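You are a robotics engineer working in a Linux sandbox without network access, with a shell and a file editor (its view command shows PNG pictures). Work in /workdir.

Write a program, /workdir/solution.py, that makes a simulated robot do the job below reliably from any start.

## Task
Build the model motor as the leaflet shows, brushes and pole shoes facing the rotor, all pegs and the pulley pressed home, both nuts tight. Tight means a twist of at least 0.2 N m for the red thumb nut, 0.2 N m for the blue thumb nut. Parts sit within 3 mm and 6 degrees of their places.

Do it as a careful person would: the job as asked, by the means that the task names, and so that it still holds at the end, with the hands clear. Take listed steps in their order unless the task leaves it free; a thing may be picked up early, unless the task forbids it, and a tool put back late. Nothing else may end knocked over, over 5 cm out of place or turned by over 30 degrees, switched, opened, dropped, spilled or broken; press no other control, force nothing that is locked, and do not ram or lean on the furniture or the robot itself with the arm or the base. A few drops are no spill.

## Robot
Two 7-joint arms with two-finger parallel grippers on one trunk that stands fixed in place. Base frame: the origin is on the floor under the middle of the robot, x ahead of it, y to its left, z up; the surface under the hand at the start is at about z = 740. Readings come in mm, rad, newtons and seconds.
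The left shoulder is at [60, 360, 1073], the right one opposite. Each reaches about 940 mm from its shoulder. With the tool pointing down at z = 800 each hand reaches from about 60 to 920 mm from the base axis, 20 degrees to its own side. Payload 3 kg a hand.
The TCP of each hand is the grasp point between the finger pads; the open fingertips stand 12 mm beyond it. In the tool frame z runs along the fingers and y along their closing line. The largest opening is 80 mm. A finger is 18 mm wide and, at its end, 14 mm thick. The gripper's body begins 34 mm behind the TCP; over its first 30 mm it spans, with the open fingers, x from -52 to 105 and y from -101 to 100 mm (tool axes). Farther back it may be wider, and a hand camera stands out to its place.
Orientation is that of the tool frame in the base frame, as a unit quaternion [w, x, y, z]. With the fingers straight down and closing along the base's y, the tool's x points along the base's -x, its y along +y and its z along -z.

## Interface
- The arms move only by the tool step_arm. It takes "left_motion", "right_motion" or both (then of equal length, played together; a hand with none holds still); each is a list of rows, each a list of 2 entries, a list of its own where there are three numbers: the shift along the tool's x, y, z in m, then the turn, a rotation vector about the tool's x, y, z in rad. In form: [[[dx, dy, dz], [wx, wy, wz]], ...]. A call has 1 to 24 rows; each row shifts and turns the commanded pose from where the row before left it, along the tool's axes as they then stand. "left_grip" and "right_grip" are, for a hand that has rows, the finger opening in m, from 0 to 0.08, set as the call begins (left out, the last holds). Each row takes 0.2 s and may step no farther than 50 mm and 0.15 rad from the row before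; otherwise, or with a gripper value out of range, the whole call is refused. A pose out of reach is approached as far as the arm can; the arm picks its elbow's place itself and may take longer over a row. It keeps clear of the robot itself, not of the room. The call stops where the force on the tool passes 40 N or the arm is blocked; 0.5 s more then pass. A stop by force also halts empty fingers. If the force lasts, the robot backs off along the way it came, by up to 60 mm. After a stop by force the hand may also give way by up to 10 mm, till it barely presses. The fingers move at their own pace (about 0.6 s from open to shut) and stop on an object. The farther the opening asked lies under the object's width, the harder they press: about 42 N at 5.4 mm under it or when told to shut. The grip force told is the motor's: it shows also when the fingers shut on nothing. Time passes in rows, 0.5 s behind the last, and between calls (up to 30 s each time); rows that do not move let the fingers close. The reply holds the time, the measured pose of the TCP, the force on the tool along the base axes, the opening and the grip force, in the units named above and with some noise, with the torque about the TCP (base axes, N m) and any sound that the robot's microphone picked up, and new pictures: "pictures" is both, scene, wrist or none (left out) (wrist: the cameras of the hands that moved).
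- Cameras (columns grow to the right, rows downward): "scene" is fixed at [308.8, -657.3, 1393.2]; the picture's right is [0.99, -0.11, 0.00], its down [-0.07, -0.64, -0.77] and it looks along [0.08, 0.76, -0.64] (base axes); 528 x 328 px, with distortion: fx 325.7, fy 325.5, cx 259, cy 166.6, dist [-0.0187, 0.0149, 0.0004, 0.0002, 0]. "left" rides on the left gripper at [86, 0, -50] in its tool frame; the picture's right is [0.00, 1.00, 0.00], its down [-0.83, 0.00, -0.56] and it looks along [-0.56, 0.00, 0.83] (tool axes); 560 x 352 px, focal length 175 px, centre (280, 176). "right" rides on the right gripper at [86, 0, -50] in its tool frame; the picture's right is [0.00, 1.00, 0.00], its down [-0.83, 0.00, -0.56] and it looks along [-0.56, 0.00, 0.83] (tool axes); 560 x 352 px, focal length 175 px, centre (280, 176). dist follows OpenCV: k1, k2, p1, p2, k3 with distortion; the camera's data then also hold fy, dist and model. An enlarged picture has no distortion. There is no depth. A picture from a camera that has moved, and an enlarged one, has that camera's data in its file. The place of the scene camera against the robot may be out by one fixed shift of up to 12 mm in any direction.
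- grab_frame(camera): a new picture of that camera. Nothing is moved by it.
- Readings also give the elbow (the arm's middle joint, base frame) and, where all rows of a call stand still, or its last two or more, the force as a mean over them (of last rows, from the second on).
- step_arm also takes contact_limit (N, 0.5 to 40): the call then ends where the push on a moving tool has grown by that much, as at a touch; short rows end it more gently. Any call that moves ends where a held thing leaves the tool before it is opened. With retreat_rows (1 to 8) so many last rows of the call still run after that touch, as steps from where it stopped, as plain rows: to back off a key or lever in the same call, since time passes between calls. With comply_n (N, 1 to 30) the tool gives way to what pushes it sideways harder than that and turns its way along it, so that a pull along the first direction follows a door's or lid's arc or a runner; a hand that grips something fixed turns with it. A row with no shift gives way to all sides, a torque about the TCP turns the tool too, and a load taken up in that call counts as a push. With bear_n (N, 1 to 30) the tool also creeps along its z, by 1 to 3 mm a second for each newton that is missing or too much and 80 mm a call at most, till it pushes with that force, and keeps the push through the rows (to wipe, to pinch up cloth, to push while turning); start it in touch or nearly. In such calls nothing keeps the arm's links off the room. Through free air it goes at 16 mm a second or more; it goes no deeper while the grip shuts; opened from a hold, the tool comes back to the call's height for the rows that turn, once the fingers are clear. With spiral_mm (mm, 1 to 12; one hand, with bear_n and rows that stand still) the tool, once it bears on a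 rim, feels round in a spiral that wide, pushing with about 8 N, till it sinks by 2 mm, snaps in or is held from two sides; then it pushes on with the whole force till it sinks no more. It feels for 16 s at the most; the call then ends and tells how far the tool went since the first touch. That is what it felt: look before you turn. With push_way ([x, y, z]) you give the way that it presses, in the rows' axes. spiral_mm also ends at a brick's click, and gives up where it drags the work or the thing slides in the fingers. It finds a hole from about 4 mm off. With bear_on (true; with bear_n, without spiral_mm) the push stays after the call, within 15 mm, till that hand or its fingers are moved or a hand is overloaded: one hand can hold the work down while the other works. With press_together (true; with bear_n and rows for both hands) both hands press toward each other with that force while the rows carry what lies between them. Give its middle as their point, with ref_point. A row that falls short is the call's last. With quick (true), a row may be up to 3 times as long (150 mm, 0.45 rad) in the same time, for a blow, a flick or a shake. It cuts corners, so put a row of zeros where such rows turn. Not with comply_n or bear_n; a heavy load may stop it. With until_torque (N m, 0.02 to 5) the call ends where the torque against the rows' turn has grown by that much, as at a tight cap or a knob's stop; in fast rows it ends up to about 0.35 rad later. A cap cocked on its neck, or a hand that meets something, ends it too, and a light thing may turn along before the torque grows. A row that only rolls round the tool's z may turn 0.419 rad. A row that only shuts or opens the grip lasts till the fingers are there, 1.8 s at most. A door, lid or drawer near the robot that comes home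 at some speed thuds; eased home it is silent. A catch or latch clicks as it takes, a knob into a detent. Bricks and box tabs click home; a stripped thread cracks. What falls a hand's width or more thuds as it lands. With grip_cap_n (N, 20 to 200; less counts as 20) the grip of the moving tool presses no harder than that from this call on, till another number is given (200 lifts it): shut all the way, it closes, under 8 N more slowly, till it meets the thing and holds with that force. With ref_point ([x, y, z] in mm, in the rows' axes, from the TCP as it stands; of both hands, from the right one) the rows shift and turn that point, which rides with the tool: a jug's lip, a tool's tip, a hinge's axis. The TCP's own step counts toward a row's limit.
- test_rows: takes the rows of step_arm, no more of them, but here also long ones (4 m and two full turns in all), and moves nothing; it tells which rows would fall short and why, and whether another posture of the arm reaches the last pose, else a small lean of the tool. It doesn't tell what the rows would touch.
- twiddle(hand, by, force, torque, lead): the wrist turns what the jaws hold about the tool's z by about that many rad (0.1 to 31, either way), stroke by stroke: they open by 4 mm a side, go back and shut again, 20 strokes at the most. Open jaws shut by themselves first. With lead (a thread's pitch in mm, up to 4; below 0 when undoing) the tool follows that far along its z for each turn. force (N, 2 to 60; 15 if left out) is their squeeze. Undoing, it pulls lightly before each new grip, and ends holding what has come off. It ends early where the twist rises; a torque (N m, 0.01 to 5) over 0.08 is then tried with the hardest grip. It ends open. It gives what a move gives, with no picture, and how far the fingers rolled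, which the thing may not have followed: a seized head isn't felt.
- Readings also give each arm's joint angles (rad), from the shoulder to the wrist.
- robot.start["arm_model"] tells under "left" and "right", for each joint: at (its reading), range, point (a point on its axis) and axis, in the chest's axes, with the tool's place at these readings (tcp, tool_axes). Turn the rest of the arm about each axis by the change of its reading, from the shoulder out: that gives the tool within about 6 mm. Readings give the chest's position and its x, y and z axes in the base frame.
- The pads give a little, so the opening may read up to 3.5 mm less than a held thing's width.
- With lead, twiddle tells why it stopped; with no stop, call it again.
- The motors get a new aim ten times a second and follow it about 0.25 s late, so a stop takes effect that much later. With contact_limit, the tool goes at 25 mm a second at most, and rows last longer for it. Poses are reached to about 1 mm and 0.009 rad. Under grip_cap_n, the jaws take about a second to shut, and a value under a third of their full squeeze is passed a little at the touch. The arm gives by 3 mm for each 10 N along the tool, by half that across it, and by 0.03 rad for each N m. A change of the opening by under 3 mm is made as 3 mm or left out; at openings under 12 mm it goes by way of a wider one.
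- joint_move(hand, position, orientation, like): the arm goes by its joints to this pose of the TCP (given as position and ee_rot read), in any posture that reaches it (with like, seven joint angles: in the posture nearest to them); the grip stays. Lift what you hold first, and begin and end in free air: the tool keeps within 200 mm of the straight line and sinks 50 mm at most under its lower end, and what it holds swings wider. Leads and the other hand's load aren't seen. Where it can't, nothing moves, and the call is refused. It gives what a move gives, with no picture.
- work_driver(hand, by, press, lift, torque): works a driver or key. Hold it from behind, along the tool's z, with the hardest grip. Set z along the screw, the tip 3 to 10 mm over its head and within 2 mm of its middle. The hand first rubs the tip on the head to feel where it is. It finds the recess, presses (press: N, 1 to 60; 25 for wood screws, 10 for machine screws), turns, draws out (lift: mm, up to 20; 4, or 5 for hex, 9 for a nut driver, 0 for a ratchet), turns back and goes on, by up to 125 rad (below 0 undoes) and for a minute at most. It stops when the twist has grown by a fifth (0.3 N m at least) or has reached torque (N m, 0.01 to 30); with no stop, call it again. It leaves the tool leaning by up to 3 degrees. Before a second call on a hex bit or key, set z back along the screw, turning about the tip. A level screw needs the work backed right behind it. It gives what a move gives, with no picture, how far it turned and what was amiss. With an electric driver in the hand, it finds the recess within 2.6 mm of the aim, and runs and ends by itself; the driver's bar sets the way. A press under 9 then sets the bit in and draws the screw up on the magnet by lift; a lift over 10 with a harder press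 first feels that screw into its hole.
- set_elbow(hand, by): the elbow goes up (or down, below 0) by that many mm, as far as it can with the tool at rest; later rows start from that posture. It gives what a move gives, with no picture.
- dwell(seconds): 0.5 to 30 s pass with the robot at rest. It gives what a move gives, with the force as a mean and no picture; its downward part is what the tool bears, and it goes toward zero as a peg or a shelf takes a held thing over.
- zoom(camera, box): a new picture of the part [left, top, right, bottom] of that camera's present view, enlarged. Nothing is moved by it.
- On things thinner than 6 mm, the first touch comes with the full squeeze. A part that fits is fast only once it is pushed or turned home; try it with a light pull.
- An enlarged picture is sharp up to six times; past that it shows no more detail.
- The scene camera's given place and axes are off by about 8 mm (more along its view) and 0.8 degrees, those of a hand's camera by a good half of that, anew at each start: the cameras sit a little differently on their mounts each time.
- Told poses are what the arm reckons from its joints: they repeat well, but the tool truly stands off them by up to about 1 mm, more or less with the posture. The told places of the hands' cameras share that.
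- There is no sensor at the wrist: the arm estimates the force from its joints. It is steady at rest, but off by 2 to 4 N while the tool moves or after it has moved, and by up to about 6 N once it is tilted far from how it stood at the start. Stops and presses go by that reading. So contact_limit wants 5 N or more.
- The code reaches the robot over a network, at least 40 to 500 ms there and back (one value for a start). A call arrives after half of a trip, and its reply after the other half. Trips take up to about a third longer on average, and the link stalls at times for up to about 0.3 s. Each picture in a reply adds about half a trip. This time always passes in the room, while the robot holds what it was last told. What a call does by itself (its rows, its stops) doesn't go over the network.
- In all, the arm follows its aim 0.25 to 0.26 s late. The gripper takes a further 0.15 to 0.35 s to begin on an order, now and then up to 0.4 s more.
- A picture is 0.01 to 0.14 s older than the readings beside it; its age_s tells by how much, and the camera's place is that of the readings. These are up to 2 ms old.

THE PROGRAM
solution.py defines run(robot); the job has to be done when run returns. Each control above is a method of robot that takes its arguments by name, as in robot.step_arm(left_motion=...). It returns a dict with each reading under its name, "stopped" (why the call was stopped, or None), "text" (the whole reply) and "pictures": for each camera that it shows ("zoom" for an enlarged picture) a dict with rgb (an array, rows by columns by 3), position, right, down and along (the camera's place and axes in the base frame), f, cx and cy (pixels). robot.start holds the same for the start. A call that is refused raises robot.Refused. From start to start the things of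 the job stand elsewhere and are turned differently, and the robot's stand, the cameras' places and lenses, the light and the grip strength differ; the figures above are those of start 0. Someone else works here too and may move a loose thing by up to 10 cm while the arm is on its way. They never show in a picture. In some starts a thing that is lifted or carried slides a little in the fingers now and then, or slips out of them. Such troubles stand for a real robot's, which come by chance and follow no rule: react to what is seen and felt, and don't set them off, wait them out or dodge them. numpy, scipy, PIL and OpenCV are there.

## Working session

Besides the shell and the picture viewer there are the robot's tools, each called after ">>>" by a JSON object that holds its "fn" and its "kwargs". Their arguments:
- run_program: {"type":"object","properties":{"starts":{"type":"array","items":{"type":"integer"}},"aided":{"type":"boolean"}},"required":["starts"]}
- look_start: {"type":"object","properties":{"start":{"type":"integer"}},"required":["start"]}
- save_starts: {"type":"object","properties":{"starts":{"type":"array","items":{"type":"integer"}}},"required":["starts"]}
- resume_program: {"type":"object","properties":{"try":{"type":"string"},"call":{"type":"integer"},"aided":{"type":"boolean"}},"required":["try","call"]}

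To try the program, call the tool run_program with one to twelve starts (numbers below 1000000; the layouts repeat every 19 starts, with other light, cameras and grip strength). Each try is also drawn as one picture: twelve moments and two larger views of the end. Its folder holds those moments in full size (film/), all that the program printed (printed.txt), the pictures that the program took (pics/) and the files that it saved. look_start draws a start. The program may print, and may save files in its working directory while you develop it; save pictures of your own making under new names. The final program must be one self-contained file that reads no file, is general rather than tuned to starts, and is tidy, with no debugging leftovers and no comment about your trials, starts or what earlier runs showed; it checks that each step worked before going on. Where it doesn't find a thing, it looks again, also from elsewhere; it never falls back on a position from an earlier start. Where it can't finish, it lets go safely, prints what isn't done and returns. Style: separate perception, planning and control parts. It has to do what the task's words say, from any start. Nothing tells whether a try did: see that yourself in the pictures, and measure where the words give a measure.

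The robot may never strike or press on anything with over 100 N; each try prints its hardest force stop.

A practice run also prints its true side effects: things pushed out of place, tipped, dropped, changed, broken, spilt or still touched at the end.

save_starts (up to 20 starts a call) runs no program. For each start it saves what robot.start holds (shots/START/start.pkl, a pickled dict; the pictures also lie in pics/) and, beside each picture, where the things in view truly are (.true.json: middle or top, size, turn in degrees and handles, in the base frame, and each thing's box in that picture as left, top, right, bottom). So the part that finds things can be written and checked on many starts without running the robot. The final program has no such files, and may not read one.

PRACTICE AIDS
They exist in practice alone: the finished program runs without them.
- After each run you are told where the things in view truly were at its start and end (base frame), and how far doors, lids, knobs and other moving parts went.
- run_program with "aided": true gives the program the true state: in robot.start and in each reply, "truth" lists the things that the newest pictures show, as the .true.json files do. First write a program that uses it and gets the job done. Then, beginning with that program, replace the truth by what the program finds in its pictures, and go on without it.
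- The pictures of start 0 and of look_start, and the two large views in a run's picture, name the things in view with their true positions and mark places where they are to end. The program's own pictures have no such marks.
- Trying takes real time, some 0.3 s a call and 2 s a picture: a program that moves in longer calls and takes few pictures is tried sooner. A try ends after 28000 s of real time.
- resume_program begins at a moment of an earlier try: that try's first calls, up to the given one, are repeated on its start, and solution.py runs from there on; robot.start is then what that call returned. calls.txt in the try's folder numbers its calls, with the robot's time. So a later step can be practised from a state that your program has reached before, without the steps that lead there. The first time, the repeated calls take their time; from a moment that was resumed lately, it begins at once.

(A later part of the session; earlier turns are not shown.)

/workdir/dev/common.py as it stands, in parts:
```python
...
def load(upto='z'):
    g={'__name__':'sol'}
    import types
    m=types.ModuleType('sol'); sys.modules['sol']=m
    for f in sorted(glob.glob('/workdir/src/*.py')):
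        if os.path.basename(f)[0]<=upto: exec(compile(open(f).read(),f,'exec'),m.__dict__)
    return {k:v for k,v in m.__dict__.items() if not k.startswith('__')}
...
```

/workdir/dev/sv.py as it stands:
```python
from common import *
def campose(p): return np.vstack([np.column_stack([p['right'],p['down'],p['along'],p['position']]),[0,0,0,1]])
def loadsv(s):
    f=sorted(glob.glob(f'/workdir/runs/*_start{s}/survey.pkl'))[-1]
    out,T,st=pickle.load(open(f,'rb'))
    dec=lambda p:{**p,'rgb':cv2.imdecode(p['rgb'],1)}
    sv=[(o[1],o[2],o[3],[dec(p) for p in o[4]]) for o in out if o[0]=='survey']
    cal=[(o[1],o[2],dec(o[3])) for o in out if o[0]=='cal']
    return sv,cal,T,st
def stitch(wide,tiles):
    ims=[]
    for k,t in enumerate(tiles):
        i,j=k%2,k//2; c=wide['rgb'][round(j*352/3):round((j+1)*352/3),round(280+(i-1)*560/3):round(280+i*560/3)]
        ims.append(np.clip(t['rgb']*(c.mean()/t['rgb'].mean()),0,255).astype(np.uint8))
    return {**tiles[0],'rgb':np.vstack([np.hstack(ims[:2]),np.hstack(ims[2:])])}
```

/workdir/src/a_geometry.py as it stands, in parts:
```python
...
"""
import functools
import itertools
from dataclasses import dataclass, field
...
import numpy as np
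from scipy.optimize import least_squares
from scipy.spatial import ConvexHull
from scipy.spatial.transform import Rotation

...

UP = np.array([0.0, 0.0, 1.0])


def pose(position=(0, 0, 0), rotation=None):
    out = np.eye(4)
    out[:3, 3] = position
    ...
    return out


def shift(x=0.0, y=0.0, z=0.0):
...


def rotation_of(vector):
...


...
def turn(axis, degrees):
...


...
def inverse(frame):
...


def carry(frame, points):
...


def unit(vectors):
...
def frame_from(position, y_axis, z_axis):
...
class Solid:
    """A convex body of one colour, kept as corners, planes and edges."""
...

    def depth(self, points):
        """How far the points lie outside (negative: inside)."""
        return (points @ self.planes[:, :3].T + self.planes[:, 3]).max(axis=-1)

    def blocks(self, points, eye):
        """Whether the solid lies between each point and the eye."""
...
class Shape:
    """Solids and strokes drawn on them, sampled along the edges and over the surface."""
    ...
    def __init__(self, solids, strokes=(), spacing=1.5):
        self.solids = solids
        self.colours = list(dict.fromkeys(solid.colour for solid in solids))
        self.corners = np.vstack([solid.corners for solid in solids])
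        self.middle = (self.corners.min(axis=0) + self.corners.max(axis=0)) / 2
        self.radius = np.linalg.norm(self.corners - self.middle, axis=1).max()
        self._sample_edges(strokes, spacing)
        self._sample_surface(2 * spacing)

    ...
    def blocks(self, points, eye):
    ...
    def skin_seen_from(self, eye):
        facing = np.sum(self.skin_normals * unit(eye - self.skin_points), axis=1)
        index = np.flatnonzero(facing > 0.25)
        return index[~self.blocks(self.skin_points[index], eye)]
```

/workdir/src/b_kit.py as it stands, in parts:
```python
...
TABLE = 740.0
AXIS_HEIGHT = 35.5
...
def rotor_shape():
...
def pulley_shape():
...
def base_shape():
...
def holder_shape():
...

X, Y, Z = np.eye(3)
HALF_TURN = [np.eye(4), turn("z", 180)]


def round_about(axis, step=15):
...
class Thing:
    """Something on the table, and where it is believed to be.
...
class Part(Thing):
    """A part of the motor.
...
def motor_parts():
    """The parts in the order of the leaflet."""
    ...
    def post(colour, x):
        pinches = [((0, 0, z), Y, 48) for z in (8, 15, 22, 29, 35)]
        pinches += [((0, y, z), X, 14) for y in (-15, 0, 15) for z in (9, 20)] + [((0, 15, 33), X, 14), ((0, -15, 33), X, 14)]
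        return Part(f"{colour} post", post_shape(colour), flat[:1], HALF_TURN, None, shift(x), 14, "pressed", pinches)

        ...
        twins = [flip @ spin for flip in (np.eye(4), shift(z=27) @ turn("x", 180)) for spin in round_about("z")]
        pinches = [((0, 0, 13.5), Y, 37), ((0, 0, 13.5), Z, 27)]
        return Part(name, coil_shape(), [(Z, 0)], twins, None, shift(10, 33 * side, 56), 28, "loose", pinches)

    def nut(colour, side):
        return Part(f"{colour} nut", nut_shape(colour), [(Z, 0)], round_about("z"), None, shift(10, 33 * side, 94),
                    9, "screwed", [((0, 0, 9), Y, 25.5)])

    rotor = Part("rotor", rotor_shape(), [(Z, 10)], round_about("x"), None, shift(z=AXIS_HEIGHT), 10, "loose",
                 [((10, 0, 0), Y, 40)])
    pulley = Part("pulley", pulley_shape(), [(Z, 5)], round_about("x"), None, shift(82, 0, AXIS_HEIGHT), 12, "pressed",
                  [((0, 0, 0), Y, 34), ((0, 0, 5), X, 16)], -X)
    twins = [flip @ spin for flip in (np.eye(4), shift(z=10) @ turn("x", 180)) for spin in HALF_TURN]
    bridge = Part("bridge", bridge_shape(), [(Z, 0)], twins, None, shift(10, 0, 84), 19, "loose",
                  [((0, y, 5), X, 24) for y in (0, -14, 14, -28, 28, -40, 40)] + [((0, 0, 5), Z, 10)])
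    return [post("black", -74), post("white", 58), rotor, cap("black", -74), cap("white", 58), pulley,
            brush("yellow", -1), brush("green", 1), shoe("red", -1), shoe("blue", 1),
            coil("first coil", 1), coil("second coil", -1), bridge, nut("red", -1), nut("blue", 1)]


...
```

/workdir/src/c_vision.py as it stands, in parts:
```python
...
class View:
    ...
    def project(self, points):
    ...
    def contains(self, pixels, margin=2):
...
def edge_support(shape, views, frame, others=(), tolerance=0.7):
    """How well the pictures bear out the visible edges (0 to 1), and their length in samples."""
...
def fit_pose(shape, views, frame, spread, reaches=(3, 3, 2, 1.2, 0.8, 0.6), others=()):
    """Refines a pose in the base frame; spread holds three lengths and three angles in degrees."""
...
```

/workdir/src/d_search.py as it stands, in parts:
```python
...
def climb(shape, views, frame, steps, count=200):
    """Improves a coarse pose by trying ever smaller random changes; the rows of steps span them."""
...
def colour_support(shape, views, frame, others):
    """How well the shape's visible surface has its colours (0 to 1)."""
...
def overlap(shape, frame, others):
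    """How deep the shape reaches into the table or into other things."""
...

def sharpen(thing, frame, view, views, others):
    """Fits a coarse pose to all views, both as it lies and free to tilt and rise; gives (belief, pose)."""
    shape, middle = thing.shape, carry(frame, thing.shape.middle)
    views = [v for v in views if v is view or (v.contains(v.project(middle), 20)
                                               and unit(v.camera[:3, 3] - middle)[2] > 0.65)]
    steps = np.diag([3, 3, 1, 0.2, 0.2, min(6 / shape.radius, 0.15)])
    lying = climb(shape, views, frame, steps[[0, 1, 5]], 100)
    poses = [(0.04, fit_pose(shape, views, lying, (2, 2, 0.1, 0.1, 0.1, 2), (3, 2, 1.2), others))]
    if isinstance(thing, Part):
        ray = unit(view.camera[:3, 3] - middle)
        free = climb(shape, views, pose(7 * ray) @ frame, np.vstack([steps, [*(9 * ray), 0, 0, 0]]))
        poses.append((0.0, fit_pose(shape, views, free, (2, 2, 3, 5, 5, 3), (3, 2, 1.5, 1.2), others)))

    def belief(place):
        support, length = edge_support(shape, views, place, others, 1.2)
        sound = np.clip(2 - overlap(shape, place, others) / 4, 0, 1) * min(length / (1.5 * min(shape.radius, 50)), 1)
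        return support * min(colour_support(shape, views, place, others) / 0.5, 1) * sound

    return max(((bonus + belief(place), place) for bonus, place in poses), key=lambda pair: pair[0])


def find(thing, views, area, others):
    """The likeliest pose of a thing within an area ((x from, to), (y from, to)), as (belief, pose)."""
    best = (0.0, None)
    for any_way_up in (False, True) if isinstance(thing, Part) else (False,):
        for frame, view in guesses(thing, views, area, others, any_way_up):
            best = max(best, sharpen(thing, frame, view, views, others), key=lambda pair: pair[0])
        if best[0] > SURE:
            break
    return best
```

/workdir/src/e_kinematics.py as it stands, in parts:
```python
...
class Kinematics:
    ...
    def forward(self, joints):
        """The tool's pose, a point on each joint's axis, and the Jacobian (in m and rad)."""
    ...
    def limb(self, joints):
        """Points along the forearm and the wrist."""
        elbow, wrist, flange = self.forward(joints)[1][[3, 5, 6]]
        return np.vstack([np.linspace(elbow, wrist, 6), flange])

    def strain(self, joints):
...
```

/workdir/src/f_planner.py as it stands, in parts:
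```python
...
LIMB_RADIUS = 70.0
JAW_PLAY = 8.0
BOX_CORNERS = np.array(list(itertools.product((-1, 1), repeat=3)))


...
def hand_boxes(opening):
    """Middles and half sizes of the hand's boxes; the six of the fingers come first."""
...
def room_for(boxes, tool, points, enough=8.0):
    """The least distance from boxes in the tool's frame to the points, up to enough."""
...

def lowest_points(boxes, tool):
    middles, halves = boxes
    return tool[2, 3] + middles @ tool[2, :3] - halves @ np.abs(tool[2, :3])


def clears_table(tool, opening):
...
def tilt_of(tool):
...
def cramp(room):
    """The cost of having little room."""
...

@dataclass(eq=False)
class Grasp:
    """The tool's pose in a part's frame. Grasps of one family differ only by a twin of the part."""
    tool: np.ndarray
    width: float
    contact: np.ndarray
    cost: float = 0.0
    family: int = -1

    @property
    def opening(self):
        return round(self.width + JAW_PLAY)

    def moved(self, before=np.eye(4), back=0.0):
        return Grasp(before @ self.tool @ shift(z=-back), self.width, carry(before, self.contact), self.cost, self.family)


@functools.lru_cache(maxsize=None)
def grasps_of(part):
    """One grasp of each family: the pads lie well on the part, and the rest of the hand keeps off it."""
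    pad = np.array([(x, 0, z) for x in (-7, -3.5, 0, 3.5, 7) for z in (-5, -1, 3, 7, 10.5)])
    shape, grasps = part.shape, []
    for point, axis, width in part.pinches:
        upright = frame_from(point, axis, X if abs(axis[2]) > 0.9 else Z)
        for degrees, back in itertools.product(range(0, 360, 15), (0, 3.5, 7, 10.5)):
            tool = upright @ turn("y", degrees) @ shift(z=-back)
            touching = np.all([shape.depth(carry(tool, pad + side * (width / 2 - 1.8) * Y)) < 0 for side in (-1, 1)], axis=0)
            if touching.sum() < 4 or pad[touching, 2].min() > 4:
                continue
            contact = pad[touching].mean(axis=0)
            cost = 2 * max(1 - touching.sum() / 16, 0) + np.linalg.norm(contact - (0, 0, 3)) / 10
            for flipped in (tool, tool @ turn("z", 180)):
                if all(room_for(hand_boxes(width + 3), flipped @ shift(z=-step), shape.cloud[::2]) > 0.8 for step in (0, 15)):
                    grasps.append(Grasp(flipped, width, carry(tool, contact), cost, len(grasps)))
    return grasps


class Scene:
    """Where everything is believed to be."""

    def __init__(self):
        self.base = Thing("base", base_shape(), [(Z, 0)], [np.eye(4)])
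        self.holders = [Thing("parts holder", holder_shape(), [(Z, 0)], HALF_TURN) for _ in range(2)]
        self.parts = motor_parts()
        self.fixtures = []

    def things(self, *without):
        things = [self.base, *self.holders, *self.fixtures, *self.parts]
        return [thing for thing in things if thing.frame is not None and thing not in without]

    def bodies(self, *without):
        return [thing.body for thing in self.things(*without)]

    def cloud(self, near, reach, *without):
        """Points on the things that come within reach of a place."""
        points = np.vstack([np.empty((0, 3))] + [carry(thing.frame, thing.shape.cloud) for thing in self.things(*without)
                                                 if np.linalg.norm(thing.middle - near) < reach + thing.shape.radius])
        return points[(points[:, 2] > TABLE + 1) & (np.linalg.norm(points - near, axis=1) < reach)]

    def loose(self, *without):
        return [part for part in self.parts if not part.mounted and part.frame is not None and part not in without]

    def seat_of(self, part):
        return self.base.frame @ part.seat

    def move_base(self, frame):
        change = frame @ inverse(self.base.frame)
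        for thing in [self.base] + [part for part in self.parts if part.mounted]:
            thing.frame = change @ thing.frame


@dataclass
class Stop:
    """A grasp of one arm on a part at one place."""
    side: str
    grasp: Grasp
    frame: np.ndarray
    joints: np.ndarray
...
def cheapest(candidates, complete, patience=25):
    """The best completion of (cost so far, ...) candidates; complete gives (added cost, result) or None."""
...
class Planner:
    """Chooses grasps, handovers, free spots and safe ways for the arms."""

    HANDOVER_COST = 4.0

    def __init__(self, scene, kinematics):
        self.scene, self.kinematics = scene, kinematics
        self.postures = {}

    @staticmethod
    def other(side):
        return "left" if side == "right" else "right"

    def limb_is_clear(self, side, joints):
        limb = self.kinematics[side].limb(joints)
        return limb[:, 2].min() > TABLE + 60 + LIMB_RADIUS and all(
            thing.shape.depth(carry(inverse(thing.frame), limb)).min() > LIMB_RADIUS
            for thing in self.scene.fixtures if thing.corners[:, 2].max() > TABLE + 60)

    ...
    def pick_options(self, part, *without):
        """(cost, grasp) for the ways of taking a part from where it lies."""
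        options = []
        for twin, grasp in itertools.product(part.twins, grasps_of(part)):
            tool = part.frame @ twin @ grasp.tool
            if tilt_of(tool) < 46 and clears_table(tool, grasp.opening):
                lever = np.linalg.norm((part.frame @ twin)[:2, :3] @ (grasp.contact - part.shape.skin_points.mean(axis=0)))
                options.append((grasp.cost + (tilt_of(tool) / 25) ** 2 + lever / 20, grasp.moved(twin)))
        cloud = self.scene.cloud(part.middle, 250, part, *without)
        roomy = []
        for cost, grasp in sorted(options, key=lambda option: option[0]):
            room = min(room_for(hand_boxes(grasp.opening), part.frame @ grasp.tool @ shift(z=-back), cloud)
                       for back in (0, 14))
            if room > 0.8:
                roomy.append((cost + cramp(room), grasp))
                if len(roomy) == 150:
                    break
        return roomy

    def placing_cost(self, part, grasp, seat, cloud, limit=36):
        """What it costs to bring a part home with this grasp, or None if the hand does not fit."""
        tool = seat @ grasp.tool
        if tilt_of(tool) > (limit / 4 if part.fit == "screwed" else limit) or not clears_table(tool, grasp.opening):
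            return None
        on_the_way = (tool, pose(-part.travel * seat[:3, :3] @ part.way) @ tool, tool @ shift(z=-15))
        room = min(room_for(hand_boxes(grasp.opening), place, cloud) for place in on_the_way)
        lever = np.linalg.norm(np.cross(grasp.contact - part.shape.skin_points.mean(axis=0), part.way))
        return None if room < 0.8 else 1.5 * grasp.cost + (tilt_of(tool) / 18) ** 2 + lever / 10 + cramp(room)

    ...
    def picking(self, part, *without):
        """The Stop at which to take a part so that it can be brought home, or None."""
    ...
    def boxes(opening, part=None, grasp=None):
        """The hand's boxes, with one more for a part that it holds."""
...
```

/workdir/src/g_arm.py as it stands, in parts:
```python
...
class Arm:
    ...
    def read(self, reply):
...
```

View /workdir/start0/pics/000_scene.png

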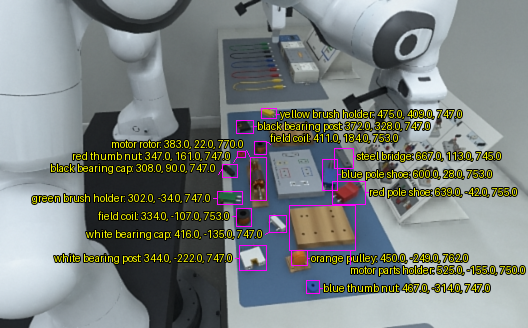

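```bash
cd /workdir; python3 - <<'E'
import re
s=open('src/e_kinematics.py').read()
s=s.replace('''        """Points along the forearm and the wrist."""
        elbow, wrist, flange = self.forward(joints)[1][[3, 5, 6]]
        return np.vstack([np.linspace(elbow, wrist, 6), flange])
''','''        """Points along the forearm, from the elbow to the wrist."""
        elbow, wrist = self.forward(joints)[1][[3, 5]]
        return np.linspace(elbow, wrist, 6)
''')
open('src/e_kinematics.py','w').write(s)
E
cd dev; time python3 pl.py 14 1
```

```text
start 14
black post 1+2s l w48 tcp[7. 0. 8.] tilt0 str0.0 | z836 t45 s0.0 t45 s0.0 | r w48 tcp[ 0.  0. 35.] tilt0 str0.0
white post 1+2s r w48 tcp[ 5.  0. 24.] tilt28 str0.0 | r w48 tcp[ 5.  0. 24.] tilt30 str0.0
rotor 0+1s r w40 tcp[10.  0.  4.] tilt0 str0.0 | r w40 tcp[10.  0.  4.] tilt0 str0.0
black cap 0+2s r w14.5 tcp[10.  3.  8.] tilt15 str0.1 | z910 t59 s0.7 t59 s0.0 | l w47.5 tcp[-2.  0. 11.] tilt30 str0.0
white cap 0+2s r w14.5 tcp[10.  3.  8.] tilt15 str0.2 | z955 t59 s0.0 t59 s0.0 | l w47.5 tcp[-2.  0. 11.] tilt30 str2.8
pulley 0+9s r w16 tcp[0. 0. 8.] tilt0 str0.0 | z906 t85 s0.0 t85 s0.0 | l w34 tcp[0. 0. 0.] tilt0 str0.0
yellow brush holder 0+2s l w25.5 tcp[10.  0. 11.] tilt15 str0.6 | z905 t52 s0.0 t52 s0.0 | r w13.5 tcp[ 0. -3. 35.] tilt15 str0.0
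green brush holder 0+3s r w25.5 tcp[-7.  0. 20.] tilt0 str0.5 | z902 t45 s0.0 t45 s0.0 | l w13.5 tcp[ 0.  0. 50.] tilt0 str0.0
red pole shoe 1+2s l w36 tcp[ 0.  4. 34.] tilt0 str0.0 | z859 t45 s0.0 t45 s0.0 | r w15.8 tcp[-0.  0. 76.] tilt0 str0.0
blue pole shoe 1+2s r w36 tcp[ 0. -9. 15.] tilt22 str0.0 | z849 t30 s0.0 t30 s0.0 | l w15.8 tcp[ 0.  0. 76.] tilt0 str0.0
first coil 0+4s l w37 tcp[ 0. -0. 20.] tilt0 str0.6 | l w37 tcp[ 0. -0. 20.] tilt0 str0.0
second coil 0+5s r w37 tcp[-0. -0. 20.] tilt0 str0.0 | r w37 tcp[-0. -0. 20.] tilt0 str0.0
bridge 0+1s NO PICK 0 376
red nut 0+0s l w25.5 tcp[ 0.  0. 16.] tilt0 str0.0 | l w25.5 tcp[ 0.  0. 16.] tilt0 str0.0
blue nut 0+1s r w25.5 tcp[-0.  0. 16.] tilt0 str0.4 | r w25.5 tcp[-0.  0. 16.] tilt0 str0.0
start 1
black post 1+2s l w48 tcp[7. 0. 8.] tilt0 str0.0 | z836 t45 s0.0 t45 s0.0 | r w48 tcp[ 0.  0. 35.] tilt0 str0.0
white post 1+2s r w48 tcp[10. -0. 11.] tilt15 str0.0 | z837 t45 s0.0 t45 s0.0 | l w48 tcp[-1.  0. 32.] tilt15 str0.0
rotor 0+1s l w40 tcp[10.  0.  4.] tilt0 str0.0 | l w40 tcp[10.  0.  4.] tilt0 str0.0
black cap 0+1s l w14.5 tcp[10. -3.  8.] tilt29 str0.0 | z910 t59 s0.0 t59 s0.0 | r w47.5 tcp[-2.  0. 11.] tilt30 str1.6
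white cap 0+1s l w14.5 tcp[ 7. -0.  8.] tilt0 str0.0 | z909 t60 s0.0 t60 s0.0 | r w47.5 tcp[-2.  0. 11.] tilt30 str0.0
pulley 0+9s r w16 tcp[0. 0. 8.] tilt0 str0.0 | z905 t90 s0.0 t90 s0.0 | l w34 tcp[0. 0. 0.] tilt0 str0.0
yellow brush holder 0+3s l w25.5 tcp[ 7.  0. 20.] tilt0 str0.5 | z902 t45 s0.0 t45 s0.0 | r w13.5 tcp[ 0.  0. 50.] tilt0 str0.0
green brush holder 0+3s r w25.5 tcp[-7.  0. 20.] tilt0 str0.2 | z902 t45 s0.0 t45 s0.0 | l w13.5 tcp[ 0.  0. 50.] tilt0 str0.0
red pole shoe 1+2s l w36 tcp[ 0.  7. 34.] tilt0 str0.0 | z896 t45 s0.0 t45 s0.0 | r w15.8 tcp[ 0.  0. 76.] tilt0 str0.0
blue pole shoe 1+1s NO PICK 15 115
first coil 0+3s r w37 tcp[ 0. -0. 20.] tilt0 str0.0 | r w37 tcp[ 0. -0. 20.] tilt0 str0.0
second coil 0+4s l w37 tcp[ 0. -0. 20.] tilt0 str0.6 | l w37 tcp[ 0. -0. 20.] tilt0 str0.0
bridge 0+1s NO PICK 0 376
red nut 0+1s l w25.5 tcp[-0.  0. 16.] tilt0 str0.1 | l w25.5 tcp[-0.  0. 16.] tilt0 str0.0
blue nut 0+0s r w25.5 tcp[-0.  0. 16.] tilt4 str0.8 | r w25.5 tcp[-0.  0. 16.] tilt0 str0.0
real	1m43.908s
user	1m40.922s
sys	0m0.498s
```

```bash
cd /workdir; head -c 900 runs/009_start0/calls.txt; echo; tail -n 3 runs/009_start0/calls.txt | cut -c1-200; ls runs/009_start0; grep -n "^z\|^open\|^up" runs/009_start0/log.txt | cut -c1-190 | tail -9; ls pics | head -20
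```

```text
1 2.4 s joint_move
2 7.3 s joint_move
3 8.6 s dwell
4 8.9 s zoom
5 11.0 s step_arm
6 12.9 s step_arm
7 14.3 s step_arm
8 15.6 s dwell
9 15.9 s zoom
10 19.3 s joint_move
11 23.1 s joint_move
12 24.4 s dwell
13 24.6 s zoom
14 26.7 s step_arm
15 27.1 s zoom
16 29.2 s step_arm
17 30.6 s step_arm
18 31.7 s step_arm
19 33.0 s dwell
20 33.3 s zoom
21 37.4 s joint_move
22 40.4 s joint_move
23 41.5 s step_arm
24 42.8 s dwell
25 43.1 s zoom
26 44.6 s step_arm
27 45.5 s step_arm
28 46.5 s step_arm
29 47.5 s step_arm
30 48.6 s step_arm
31 49.6 s step_arm
32 50.5 s step_arm
33 51.5 s step_arm
34 52.5 s step_arm
35 53.5 s step_arm
36 54.5 s step_arm
37 55.7 s step_arm
38 57.0 s dwell
39 57.4 s zoom
40 59.1 s step_arm
41 60.3 s step_arm
42 61.7 s dwell
43 62.0 s zoom

41 60.3 s step_arm
42 61.7 s dwell
43 62.0 s zoom
calls.txt
film
film.png
log.txt
pics
printed.txt
scene1.png
solution.py
v000_pre.png
v001_held.png
v002_hand.png
v003_heldB.png
v004_hover.png
v005_in.png
v006_done.png
51:z7 right 49.6 None [500.3 123.4 809.4] F [-1.4  2.7  3.2] M [-0.03 -0.21 -0.03] w 47.6 42.3 []
53:z5 right 50.5 None [500.7 123.5 808.5] F [-0.7  1.1  5. ] M [-0.17 -0.01  0.02] w 47.6 42.0 []
55:z3 right 51.5 None [500.6 123.3 805.8] F [-2.3  1.1  5.9] M [-0.08 -0.08 -0.03] w 47.6 42.1 []
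57:z1 right 52.5 None [500.6 123.2 805.3] F [-2.6  1.4 10. ] M [-0.1   0.   -0.04] w 47.6 41.5 []
59:z-1 right 53.5 None [500.6 123.8 804.7] F [-2.3 -0.6 13.2] M [-0.28  0.22 -0.02] w 47.6 41.7 []
61:z-3 right 54.5 None [500.5 123.7 804.2] F [-3.5 -0.5 16.6] M [-0.19  0.16 -0.04] w 47.6 42.2 []
63:z-5 right 55.7 stopped in row 1 (right hand): the force on the tool passed its limit at 40 N (the readings are from after the stop); the commanded pose is now the measured one [500.4 124.
69:open right 59.1 None [500.4 124.2 798.8] F [ 0.1  1.7 -0.8] M [-0.17  0.07  0.07] w 60.5 0.1 ['stops so far: 1, the hardest at 40 N']
70:up right 60.3 None [500.2 122.9 858.1] F [ 1.   1.7 -2.1] M [-0.19  0.06  0.06] w 60.5 0.1 ['stops so far: 1, the hardest at 40 N']
```

```bash
cd /workdir; cat > dev/ed.py <<'E'
def sub(f,*pairs):
    p='/workdir/src/'+f if '/' not in f else f; s=open(p).read()
    for a,b in zip(pairs[::2],pairs[1::2]):
        assert s.count(a)==1,(s.count(a),a[:70])
        s=s.replace(a,b)
    open(p,'w').write(s)
def cut(f,start,end,new):
    """replace from start up to (not including) end"""
    p='/workdir/src/'+f if '/' not in f else f; s=open(p).read()
    assert s.count(start)==1,(s.count(start),start)
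    i=s.index(start); j=len(s) if end is None else s.index(end,i+1)
    open(p,'w').write(s[:i]+new+s[j:])
E
cd dev; python3 - <<'E'
from ed import *
sub('a_geometry.py','''        self.solids = solids
        self.colours''','''        self.solids, self.strokes = solids, strokes
        self.colours''',
'''        return index[~self.blocks(self.skin_points[index], eye)]
''','''        return index[~self.blocks(self.skin_points[index], eye)]


def joined(pieces):
    """One shape from (shape, pose, whether its edges count) triples."""
    solids = [Solid(carry(at, solid.corners), solid.colour, solid.outline and drawn)
              for shape, at, drawn in pieces for solid in shape.solids]
    strokes = [(carry(at, a), carry(at, b), at[:3, :3] @ normal)
               for shape, at, drawn in pieces if drawn for a, b, normal in shape.strokes]
    return Shape(solids, strokes, spacing=2.0)
''')
sub('b_kit.py','''        pinches = [((0, 0, z), Y, 48) for z in (8, 15, 22, 29, 35)]
''','''        pinches = [((0, 0, z), Y, 48) for z in (8, 15, 22, 29, 35)] + [((0, 0, 20.5), Z, 41)]
''',
'''[((0, y, 5), X, 24) for y in (0, -14, 14, -28, 28, -40, 40)] + [((0, 0, 5), Z, 10)])''',
'''[((0, y, z), X, 24) for y in (0, -14, 14, -28, 28, -40, 40, -47, 47) for z in (3.5, 6.5)]
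                  + [((0, 0, 5), Z, 10)])''',
'''    rotor = Part("rotor", rotor_shape(), [(Z, 10)], round''','''    rotor = Part("rotor", rotor_shape(), [(Z, 10), (Z, 0)], round''',
'''    pulley = Part("pulley", pulley_shape(), [(Z, 5)], round_about("x"), None, shift(82, 0, AXIS_HEIGHT), 12, "pressed",
                  [((0, 0, 0), Y, 34), ((0, 0, 5), X, 16)], -X)''',
'''    pulley = Part("pulley", pulley_shape(), [(Z, 5), *flat], round_about("x"), None, shift(82, 0, AXIS_HEIGHT), 12,
                  "pressed", [((0, 0, 0), Y, 34), ((0, 0, 5), X, 16)], -X)''',
'''    @property
    def corners(self):
        return carry(self.frame, self.shape.corners)
''','''    @property
    def corners(self):
        return carry(self.frame, self.shape.corners)

    @property
    def cloud(self):
        return carry(self.frame, self.shape.cloud)

    def lies_at_rest(self):
        height = self.corners[:, 2].min() - TABLE
        return any((self.frame @ twin)[2, :3] @ up > 0.9993 and abs(height - lift) < 1.5
                   for up, lift in self.rests for twin in self.twins)
''')
cut('d_search.py','def sharpen(','def find(','''def belief_in(shape, views, frame, others):
    """0 to 1: how surely the panoramas show the shape at this pose."""
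    support, length = edge_support(shape, views, frame, others, 1.2)
    sound = np.clip(2 - overlap(shape, frame, others) / 4, 0, 1) * min(length / (1.5 * min(shape.radius, 50)), 1)
    return support * min(colour_support(shape, views, frame, others) / 0.5, 1) * sound


def views_onto(point, views):
    return [view for view in views
            if view.contains(view.project(point), 20) and unit(view.camera[:3, 3] - point)[2] > 0.65]


def sharpen(thing, frame, view, views, others):
    """Fits a coarse pose to all views, both as it lies and free to tilt and rise; gives (belief, pose)."""
    shape, middle = thing.shape, carry(frame, thing.shape.middle)
    views = list(dict.fromkeys([view, *views_onto(middle, views)]))
    steps = np.diag([3, 3, 1, 0.2, 0.2, min(6 / shape.radius, 0.15)])
    lying = climb(shape, views, frame, steps[[0, 1, 5]], 100)
    poses = [(0.04, fit_pose(shape, views, lying, (2, 2, 0.1, 0.1, 0.1, 2), (3, 2, 1.2), others))]
    if isinstance(thing, Part):
        ray = unit(view.camera[:3, 3] - middle)
        free = climb(shape, views, pose(7 * ray) @ frame, np.vstack([steps, [*(9 * ray), 0, 0, 0]]))
        poses.append((0.0, fit_pose(shape, views, free, (2, 2, 3, 5, 5, 3), (3, 2, 1.5, 1.2), others)))
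    return max(((bonus + belief_in(shape, views, place, others), place) for bonus, place in poses),
               key=lambda pair: pair[0])


''')
sub('f_planner.py','for z in (-5, -1, 3, 7, 10.5)])','for z in (-5, -0.5, 4, 7.2, 10.5)])',
'pad[touching, 2].min() > 4:','pad[touching, 2].min() > 5:')
cut('f_planner.py','class Scene:','@dataclass\nclass Stop','''class Scene:
    """Where everything is believed to be. A thing whose place is not known has no frame."""

    def __init__(self):
        self.base = Thing("base", base_shape(), [(Z, 0)], [np.eye(4)])
        self.holders = [Thing("parts holder", holder_shape(), [(Z, 0)], HALF_TURN) for _ in range(2)]
        self.parts = motor_parts()
        self.fixtures = []
        self.motor_shapes = {}

    def things(self, *without):
        things = [self.base, *self.holders, *self.fixtures, *self.parts]
        return [thing for thing in things if thing.frame is not None and thing not in without]

    def bodies(self, *without):
        return [thing.body for thing in self.things(*without)]

    def cloud(self, near, reach, *without):
        """Points on the things that come within reach of a place."""
        points = np.vstack([np.empty((0, 3))] + [thing.cloud for thing in self.things(*without)
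                                                 if np.linalg.norm(thing.middle - near) < reach + thing.shape.radius])
        return points[(points[:, 2] > TABLE + 1) & (np.linalg.norm(points - near, axis=1) < reach)]

    def loose(self, *without):
        return [part for part in self.parts if not part.mounted and part.frame is not None and part not in without]

    def mounted(self):
        return [part for part in self.parts if part.mounted]

    def seat_of(self, part):
        return self.base.frame @ part.seat

    def motor(self):
        """The base with what is on it so far, as one thing; the edges of parts with play do not count."""
        parts = tuple(self.mounted())
        if parts not in self.motor_shapes:
            self.motor_shapes[parts] = joined([(self.base.shape, np.eye(4), True)]
                                              + [(part.shape, part.seat, part.fit == "pressed") for part in parts])
        return Thing("motor", self.motor_shapes[parts], self.base.rests, self.base.twins, self.base.frame)

    def move_base(self, frame):
        change = frame @ inverse(self.base.frame)
        for thing in [self.base, *self.mounted()]:
            thing.frame = change @ thing.frame


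''')
cut('f_planner.py','''        roomy = []
        for cost, grasp in sorted(options''','    def placing_cost','''        roomy, counts = [], collections.Counter()
        for cost, grasp in sorted(options, key=lambda option: option[0]):
            if counts[grasp.width] < 100:
                room = room_along(hand_boxes(grasp.opening), [part.frame @ grasp.tool @ shift(z=-back)
                                                              for back in (0, 14, 35, 60, 85)], cloud)
                if room > LEAST_ROOM:
                    roomy.append((cost + cramp(room), grasp))
                    counts[grasp.width] += 1
        return roomy

''')
sub('f_planner.py','''        room = min(room_for(hand_boxes(grasp.opening), place, cloud) for place in on_the_way)
        lever''','''        room = room_along(hand_boxes(grasp.opening), on_the_way, cloud)
        lever''',
'''        return None if room < 0.8 else 1.5''','''        return None if room < LEAST_ROOM else 1.5''',
'''JAW_PLAY = 8.0
BOX_CORNERS = np.array(list(itertools.product((-1, 1), repeat=3)))
''','''JAW_PLAY = 8.0
LEAST_ROOM = 0.8
''',
'''def lowest_points(''','''def room_along(boxes, tools, points):
    room = np.inf
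    for tool in tools:
        room = min(room, room_for(boxes, tool, points))
        if room < LEAST_ROOM:
            break
    return room


def lowest_points(''',
'''                if all(room_for(hand_boxes(width + 3), flipped @ shift(z=-step), shape.cloud[::2]) > 0.8 for step in (0, 15)):''',
'''                if room_along(hand_boxes(width + 3), (flipped, flipped @ shift(z=-15)), shape.cloud[::2]) > LEAST_ROOM:''')
sub('a_geometry.py','import functools\n','import collections\nimport functools\n')
sub('f_planner.py','''    @staticmethod
    def sides_for(point):''','''    def blocker(self, part):
        """A loose part that lies on this one, or where it has to go, or None."""
        seat = self.scene.seat_of(part)
        above = [(shift(z=rise) @ part.frame, -1.5) for rise in (5, 12, 25)]
        on_the_way = [(pose(-out * seat[:3, :3] @ part.way) @ seat, 2.0) for out in (0, part.travel + 5)]
        for other, (frame, margin) in itertools.product(self.scene.loose(part), above + on_the_way):
            if np.linalg.norm(other.middle - carry(frame, part.shape.middle)) < part.shape.radius + other.shape.radius \\
                    and part.shape.depth(carry(inverse(frame), other.cloud)).min() < margin:
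                return other
        return None

    def hindrance(self, part):
        """A loose part without which this one could be brought home, or None."""
        def distance(other):
            return min(np.linalg.norm(other.middle - place) for place in (part.middle, self.scene.seat_of(part)[:3, 3]))

        near = [other for other in sorted(self.scene.loose(part), key=distance) if distance(other) < 110]
        return next((other for other in near[:4] if self.picking(part, other) and self.lifting(other)), None)

    def lifting(self, part):
        """The Stop at which to take a part just to lay it elsewhere, or None."""
        def complete(side, grasp):
            stop = self.stop(side, grasp, part.frame)
            return stop and (stop.cost, stop)

        return cheapest([(cost + bias, side, grasp) for cost, grasp in self.pick_options(part)
                         for bias, side in self.sides_for(part.middle)], complete)[1]

    def free_spots(self, part):
        """(cost, x, y) of spots amid the job's things where there is room for a part and a hand."""
        things = [thing for thing in self.scene.things(part) if thing not in self.scene.fixtures]
        middles = np.array([thing.middle[:2] for thing in things])
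        self.ground = np.vstack([self.ground, middles[[thing.corners[:, 2].min() < TABLE + 3 for thing in things]]])
        border = ConvexHull(self.ground).equations
        spots = np.mgrid[250:760:15, -560:560:15].reshape(2, -1).T
        spots = spots[(spots @ border[:, :2].T + border[:, 2]).max(axis=1) < -10]
        taken = np.vstack([thing.cloud[::3, :2] for thing in self.scene.things(part)])
        room = KDTree(taken).query(spots)[0] - min(part.shape.radius, 55)
        away = np.linalg.norm(spots - part.middle[:2], axis=1)
        costs = np.maximum(35 - room, 0) / 5 + away / 200 + np.abs(spots[:, 0] - 450) / 150
        return [(costs[k], *spots[k]) for k in np.argsort(costs) if room[k] > 5][:12]

    def laying(self, part, side, grasp):
        """The Stop at which an arm lays a held part down on a free spot, or None."""
        attitudes = []
        for (up, lift), twin in itertools.product(part.rests, part.twins):
            rotation = (part.frame @ twin)[:3, :3]
            axis = np.cross(rotation @ up, UP)
            level = pose(rotation=rotation_of(unit(axis) * np.arctan2(np.linalg.norm(axis), rotation[2] @ up)) @ rotation)
            if lift == 0 and level[2, :3] @ up > 0.99:
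                attitudes.append(level @ inverse(twin))
        attitudes += [pose(rotation=frame_from((0, 0, 0), X if abs(up[0]) < 0.9 else Y, up)[:3, :3].T)
                      for up in part.shape.stable_ups]
        candidates = []
        for attitude in sorted(attitudes, key=lambda attitude: tilt_of(attitude @ grasp.tool))[:6]:
            middle, foot = carry(attitude, part.shape.middle), carry(attitude, part.shape.corners)[:, 2].min()
            resting = shift(-middle[0], -middle[1], TABLE - foot) @ attitude
            tilt = tilt_of(resting @ grasp.tool)
            if tilt < 60 and clears_table(resting @ grasp.tool, grasp.opening):
                candidates += [(cost + (tilt / 25) ** 2, shift(x, y) @ turn("z", yaw) @ resting)
                               for cost, x, y in self.free_spots(part) for yaw in range(0, 360, 45)]

        def complete(frame):
            tool = frame @ grasp.tool
            cloud = self.scene.cloud(tool[:3, 3], 250, part)
            room = room_along(self.boxes(grasp.opening, part, grasp), (tool, shift(z=25) @ tool), cloud)
            stop = self.stop(side, grasp, frame) if room > 4 else None
            return stop and (stop.cost, stop)

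        return cheapest(candidates, complete, 40)[1]

    @staticmethod
    def sides_for(point):''',
'''        self.postures = {}
''','''        self.postures = {}
        self.ground = np.empty((0, 2))
''')
sub('a_geometry.py','from scipy.spatial import ConvexHull\n','from scipy.spatial import ConvexHull, KDTree\n','from scipy.optimize import least_squares\n','',
'''    def depth(self, points):
        return np.min([solid''','''    @functools.cached_property
    def stable_ups(self):
        """The axes that can point up while the shape lies still on a level top."""
        centre = self.skin_points.mean(axis=0)
        ups = []
        for *normal, offset in np.unique(np.round(ConvexHull(self.corners).equations, 3), axis=0):
            across = frame_from(centre, X if abs(normal[0]) < 0.9 else Y, normal)
            foot = carry(inverse(across), self.corners[self.corners @ normal + offset > -0.3])[:, :2]
            if -ConvexHull(foot, qhull_options="QJ").equations[:, 2].max() > 0.2 * -(centre @ normal + offset):
                ups.append(-unit(normal))
        return ups

    def depth(self, points):
        return np.min([solid''',
'UP = np.array([0.0, 0.0, 1.0])\n','X, Y, Z = np.eye(3)\nUP = Z\n')
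sub('b_kit.py','X, Y, Z = np.eye(3)\n','')
E
python3 - <<'E'
import sys; sys.path.insert(0,'/workdir/dev')
from common import *
S=load('f');globals().update(S)
for p in motor_parts(): print(p.name,np.round(p.shape.stable_ups,2).tolist()[:8],len(p.shape.stable_ups))
E
```

```text
black post [[1.0, 0.0, 0.0], [-0.0, 1.0, -0.0], [0.0, 0.0, -1.0], [0.0, -1.0, 0.0], [-1.0, 0.0, -0.0]] 5
white post [[1.0, 0.0, 0.0], [-0.0, 1.0, -0.0], [0.0, 0.0, -1.0], [0.0, -1.0, 0.0], [-1.0, 0.0, -0.0]] 5
rotor [] 0
black cap [[1.0, 0.0, 0.0], [-0.0, 1.0, -0.0], [0.0, 0.0, -1.0], [0.0, -1.0, 0.0], [-1.0, 0.0, -0.0]] 5
white cap [[1.0, 0.0, 0.0], [-0.0, 1.0, -0.0], [0.0, 0.0, -1.0], [0.0, -1.0, 0.0], [-1.0, 0.0, -0.0]] 5
pulley [[1.0, 0.0, 0.0], [-1.0, 0.0, -0.0]] 2
yellow brush holder [[1.0, 0.0, -0.0], [-0.0, 1.0, -0.0], [0.0, 0.0, -1.0], [0.0, -0.95, 0.3], [-1.0, -0.0, -0.0]] 5
green brush holder [[1.0, 0.0, -0.0], [-0.0, 1.0, -0.0], [0.0, 0.0, -1.0], [0.0, -0.95, 0.3], [-1.0, -0.0, -0.0]] 5
red pole shoe [[1.0, -0.0, 0.0], [-0.0, 1.0, -0.0], [-0.0, -0.99, 0.15], [-1.0, 0.0, -0.0]] 4
blue pole shoe [[1.0, -0.0, 0.0], [-0.0, 1.0, -0.0], [-0.0, -0.99, 0.15], [-1.0, 0.0, -0.0]] 4
first coil [[-0.0, -0.0, 1.0], [0.0, -0.0, -1.0]] 2
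second coil [[-0.0, -0.0, 1.0], [0.0, -0.0, -1.0]] 2
bridge [[1.0, 0.0, 0.0], [0.0, 0.0, 1.0], [0.0, 0.0, -1.0], [-1.0, 0.0, 0.0]] 4
red nut [[-0.0, 0.0, 1.0], [0.0, -0.0, -1.0]] 2
blue nut [[-0.0, 0.0, 1.0], [0.0, -0.0, -1.0]] 2
```

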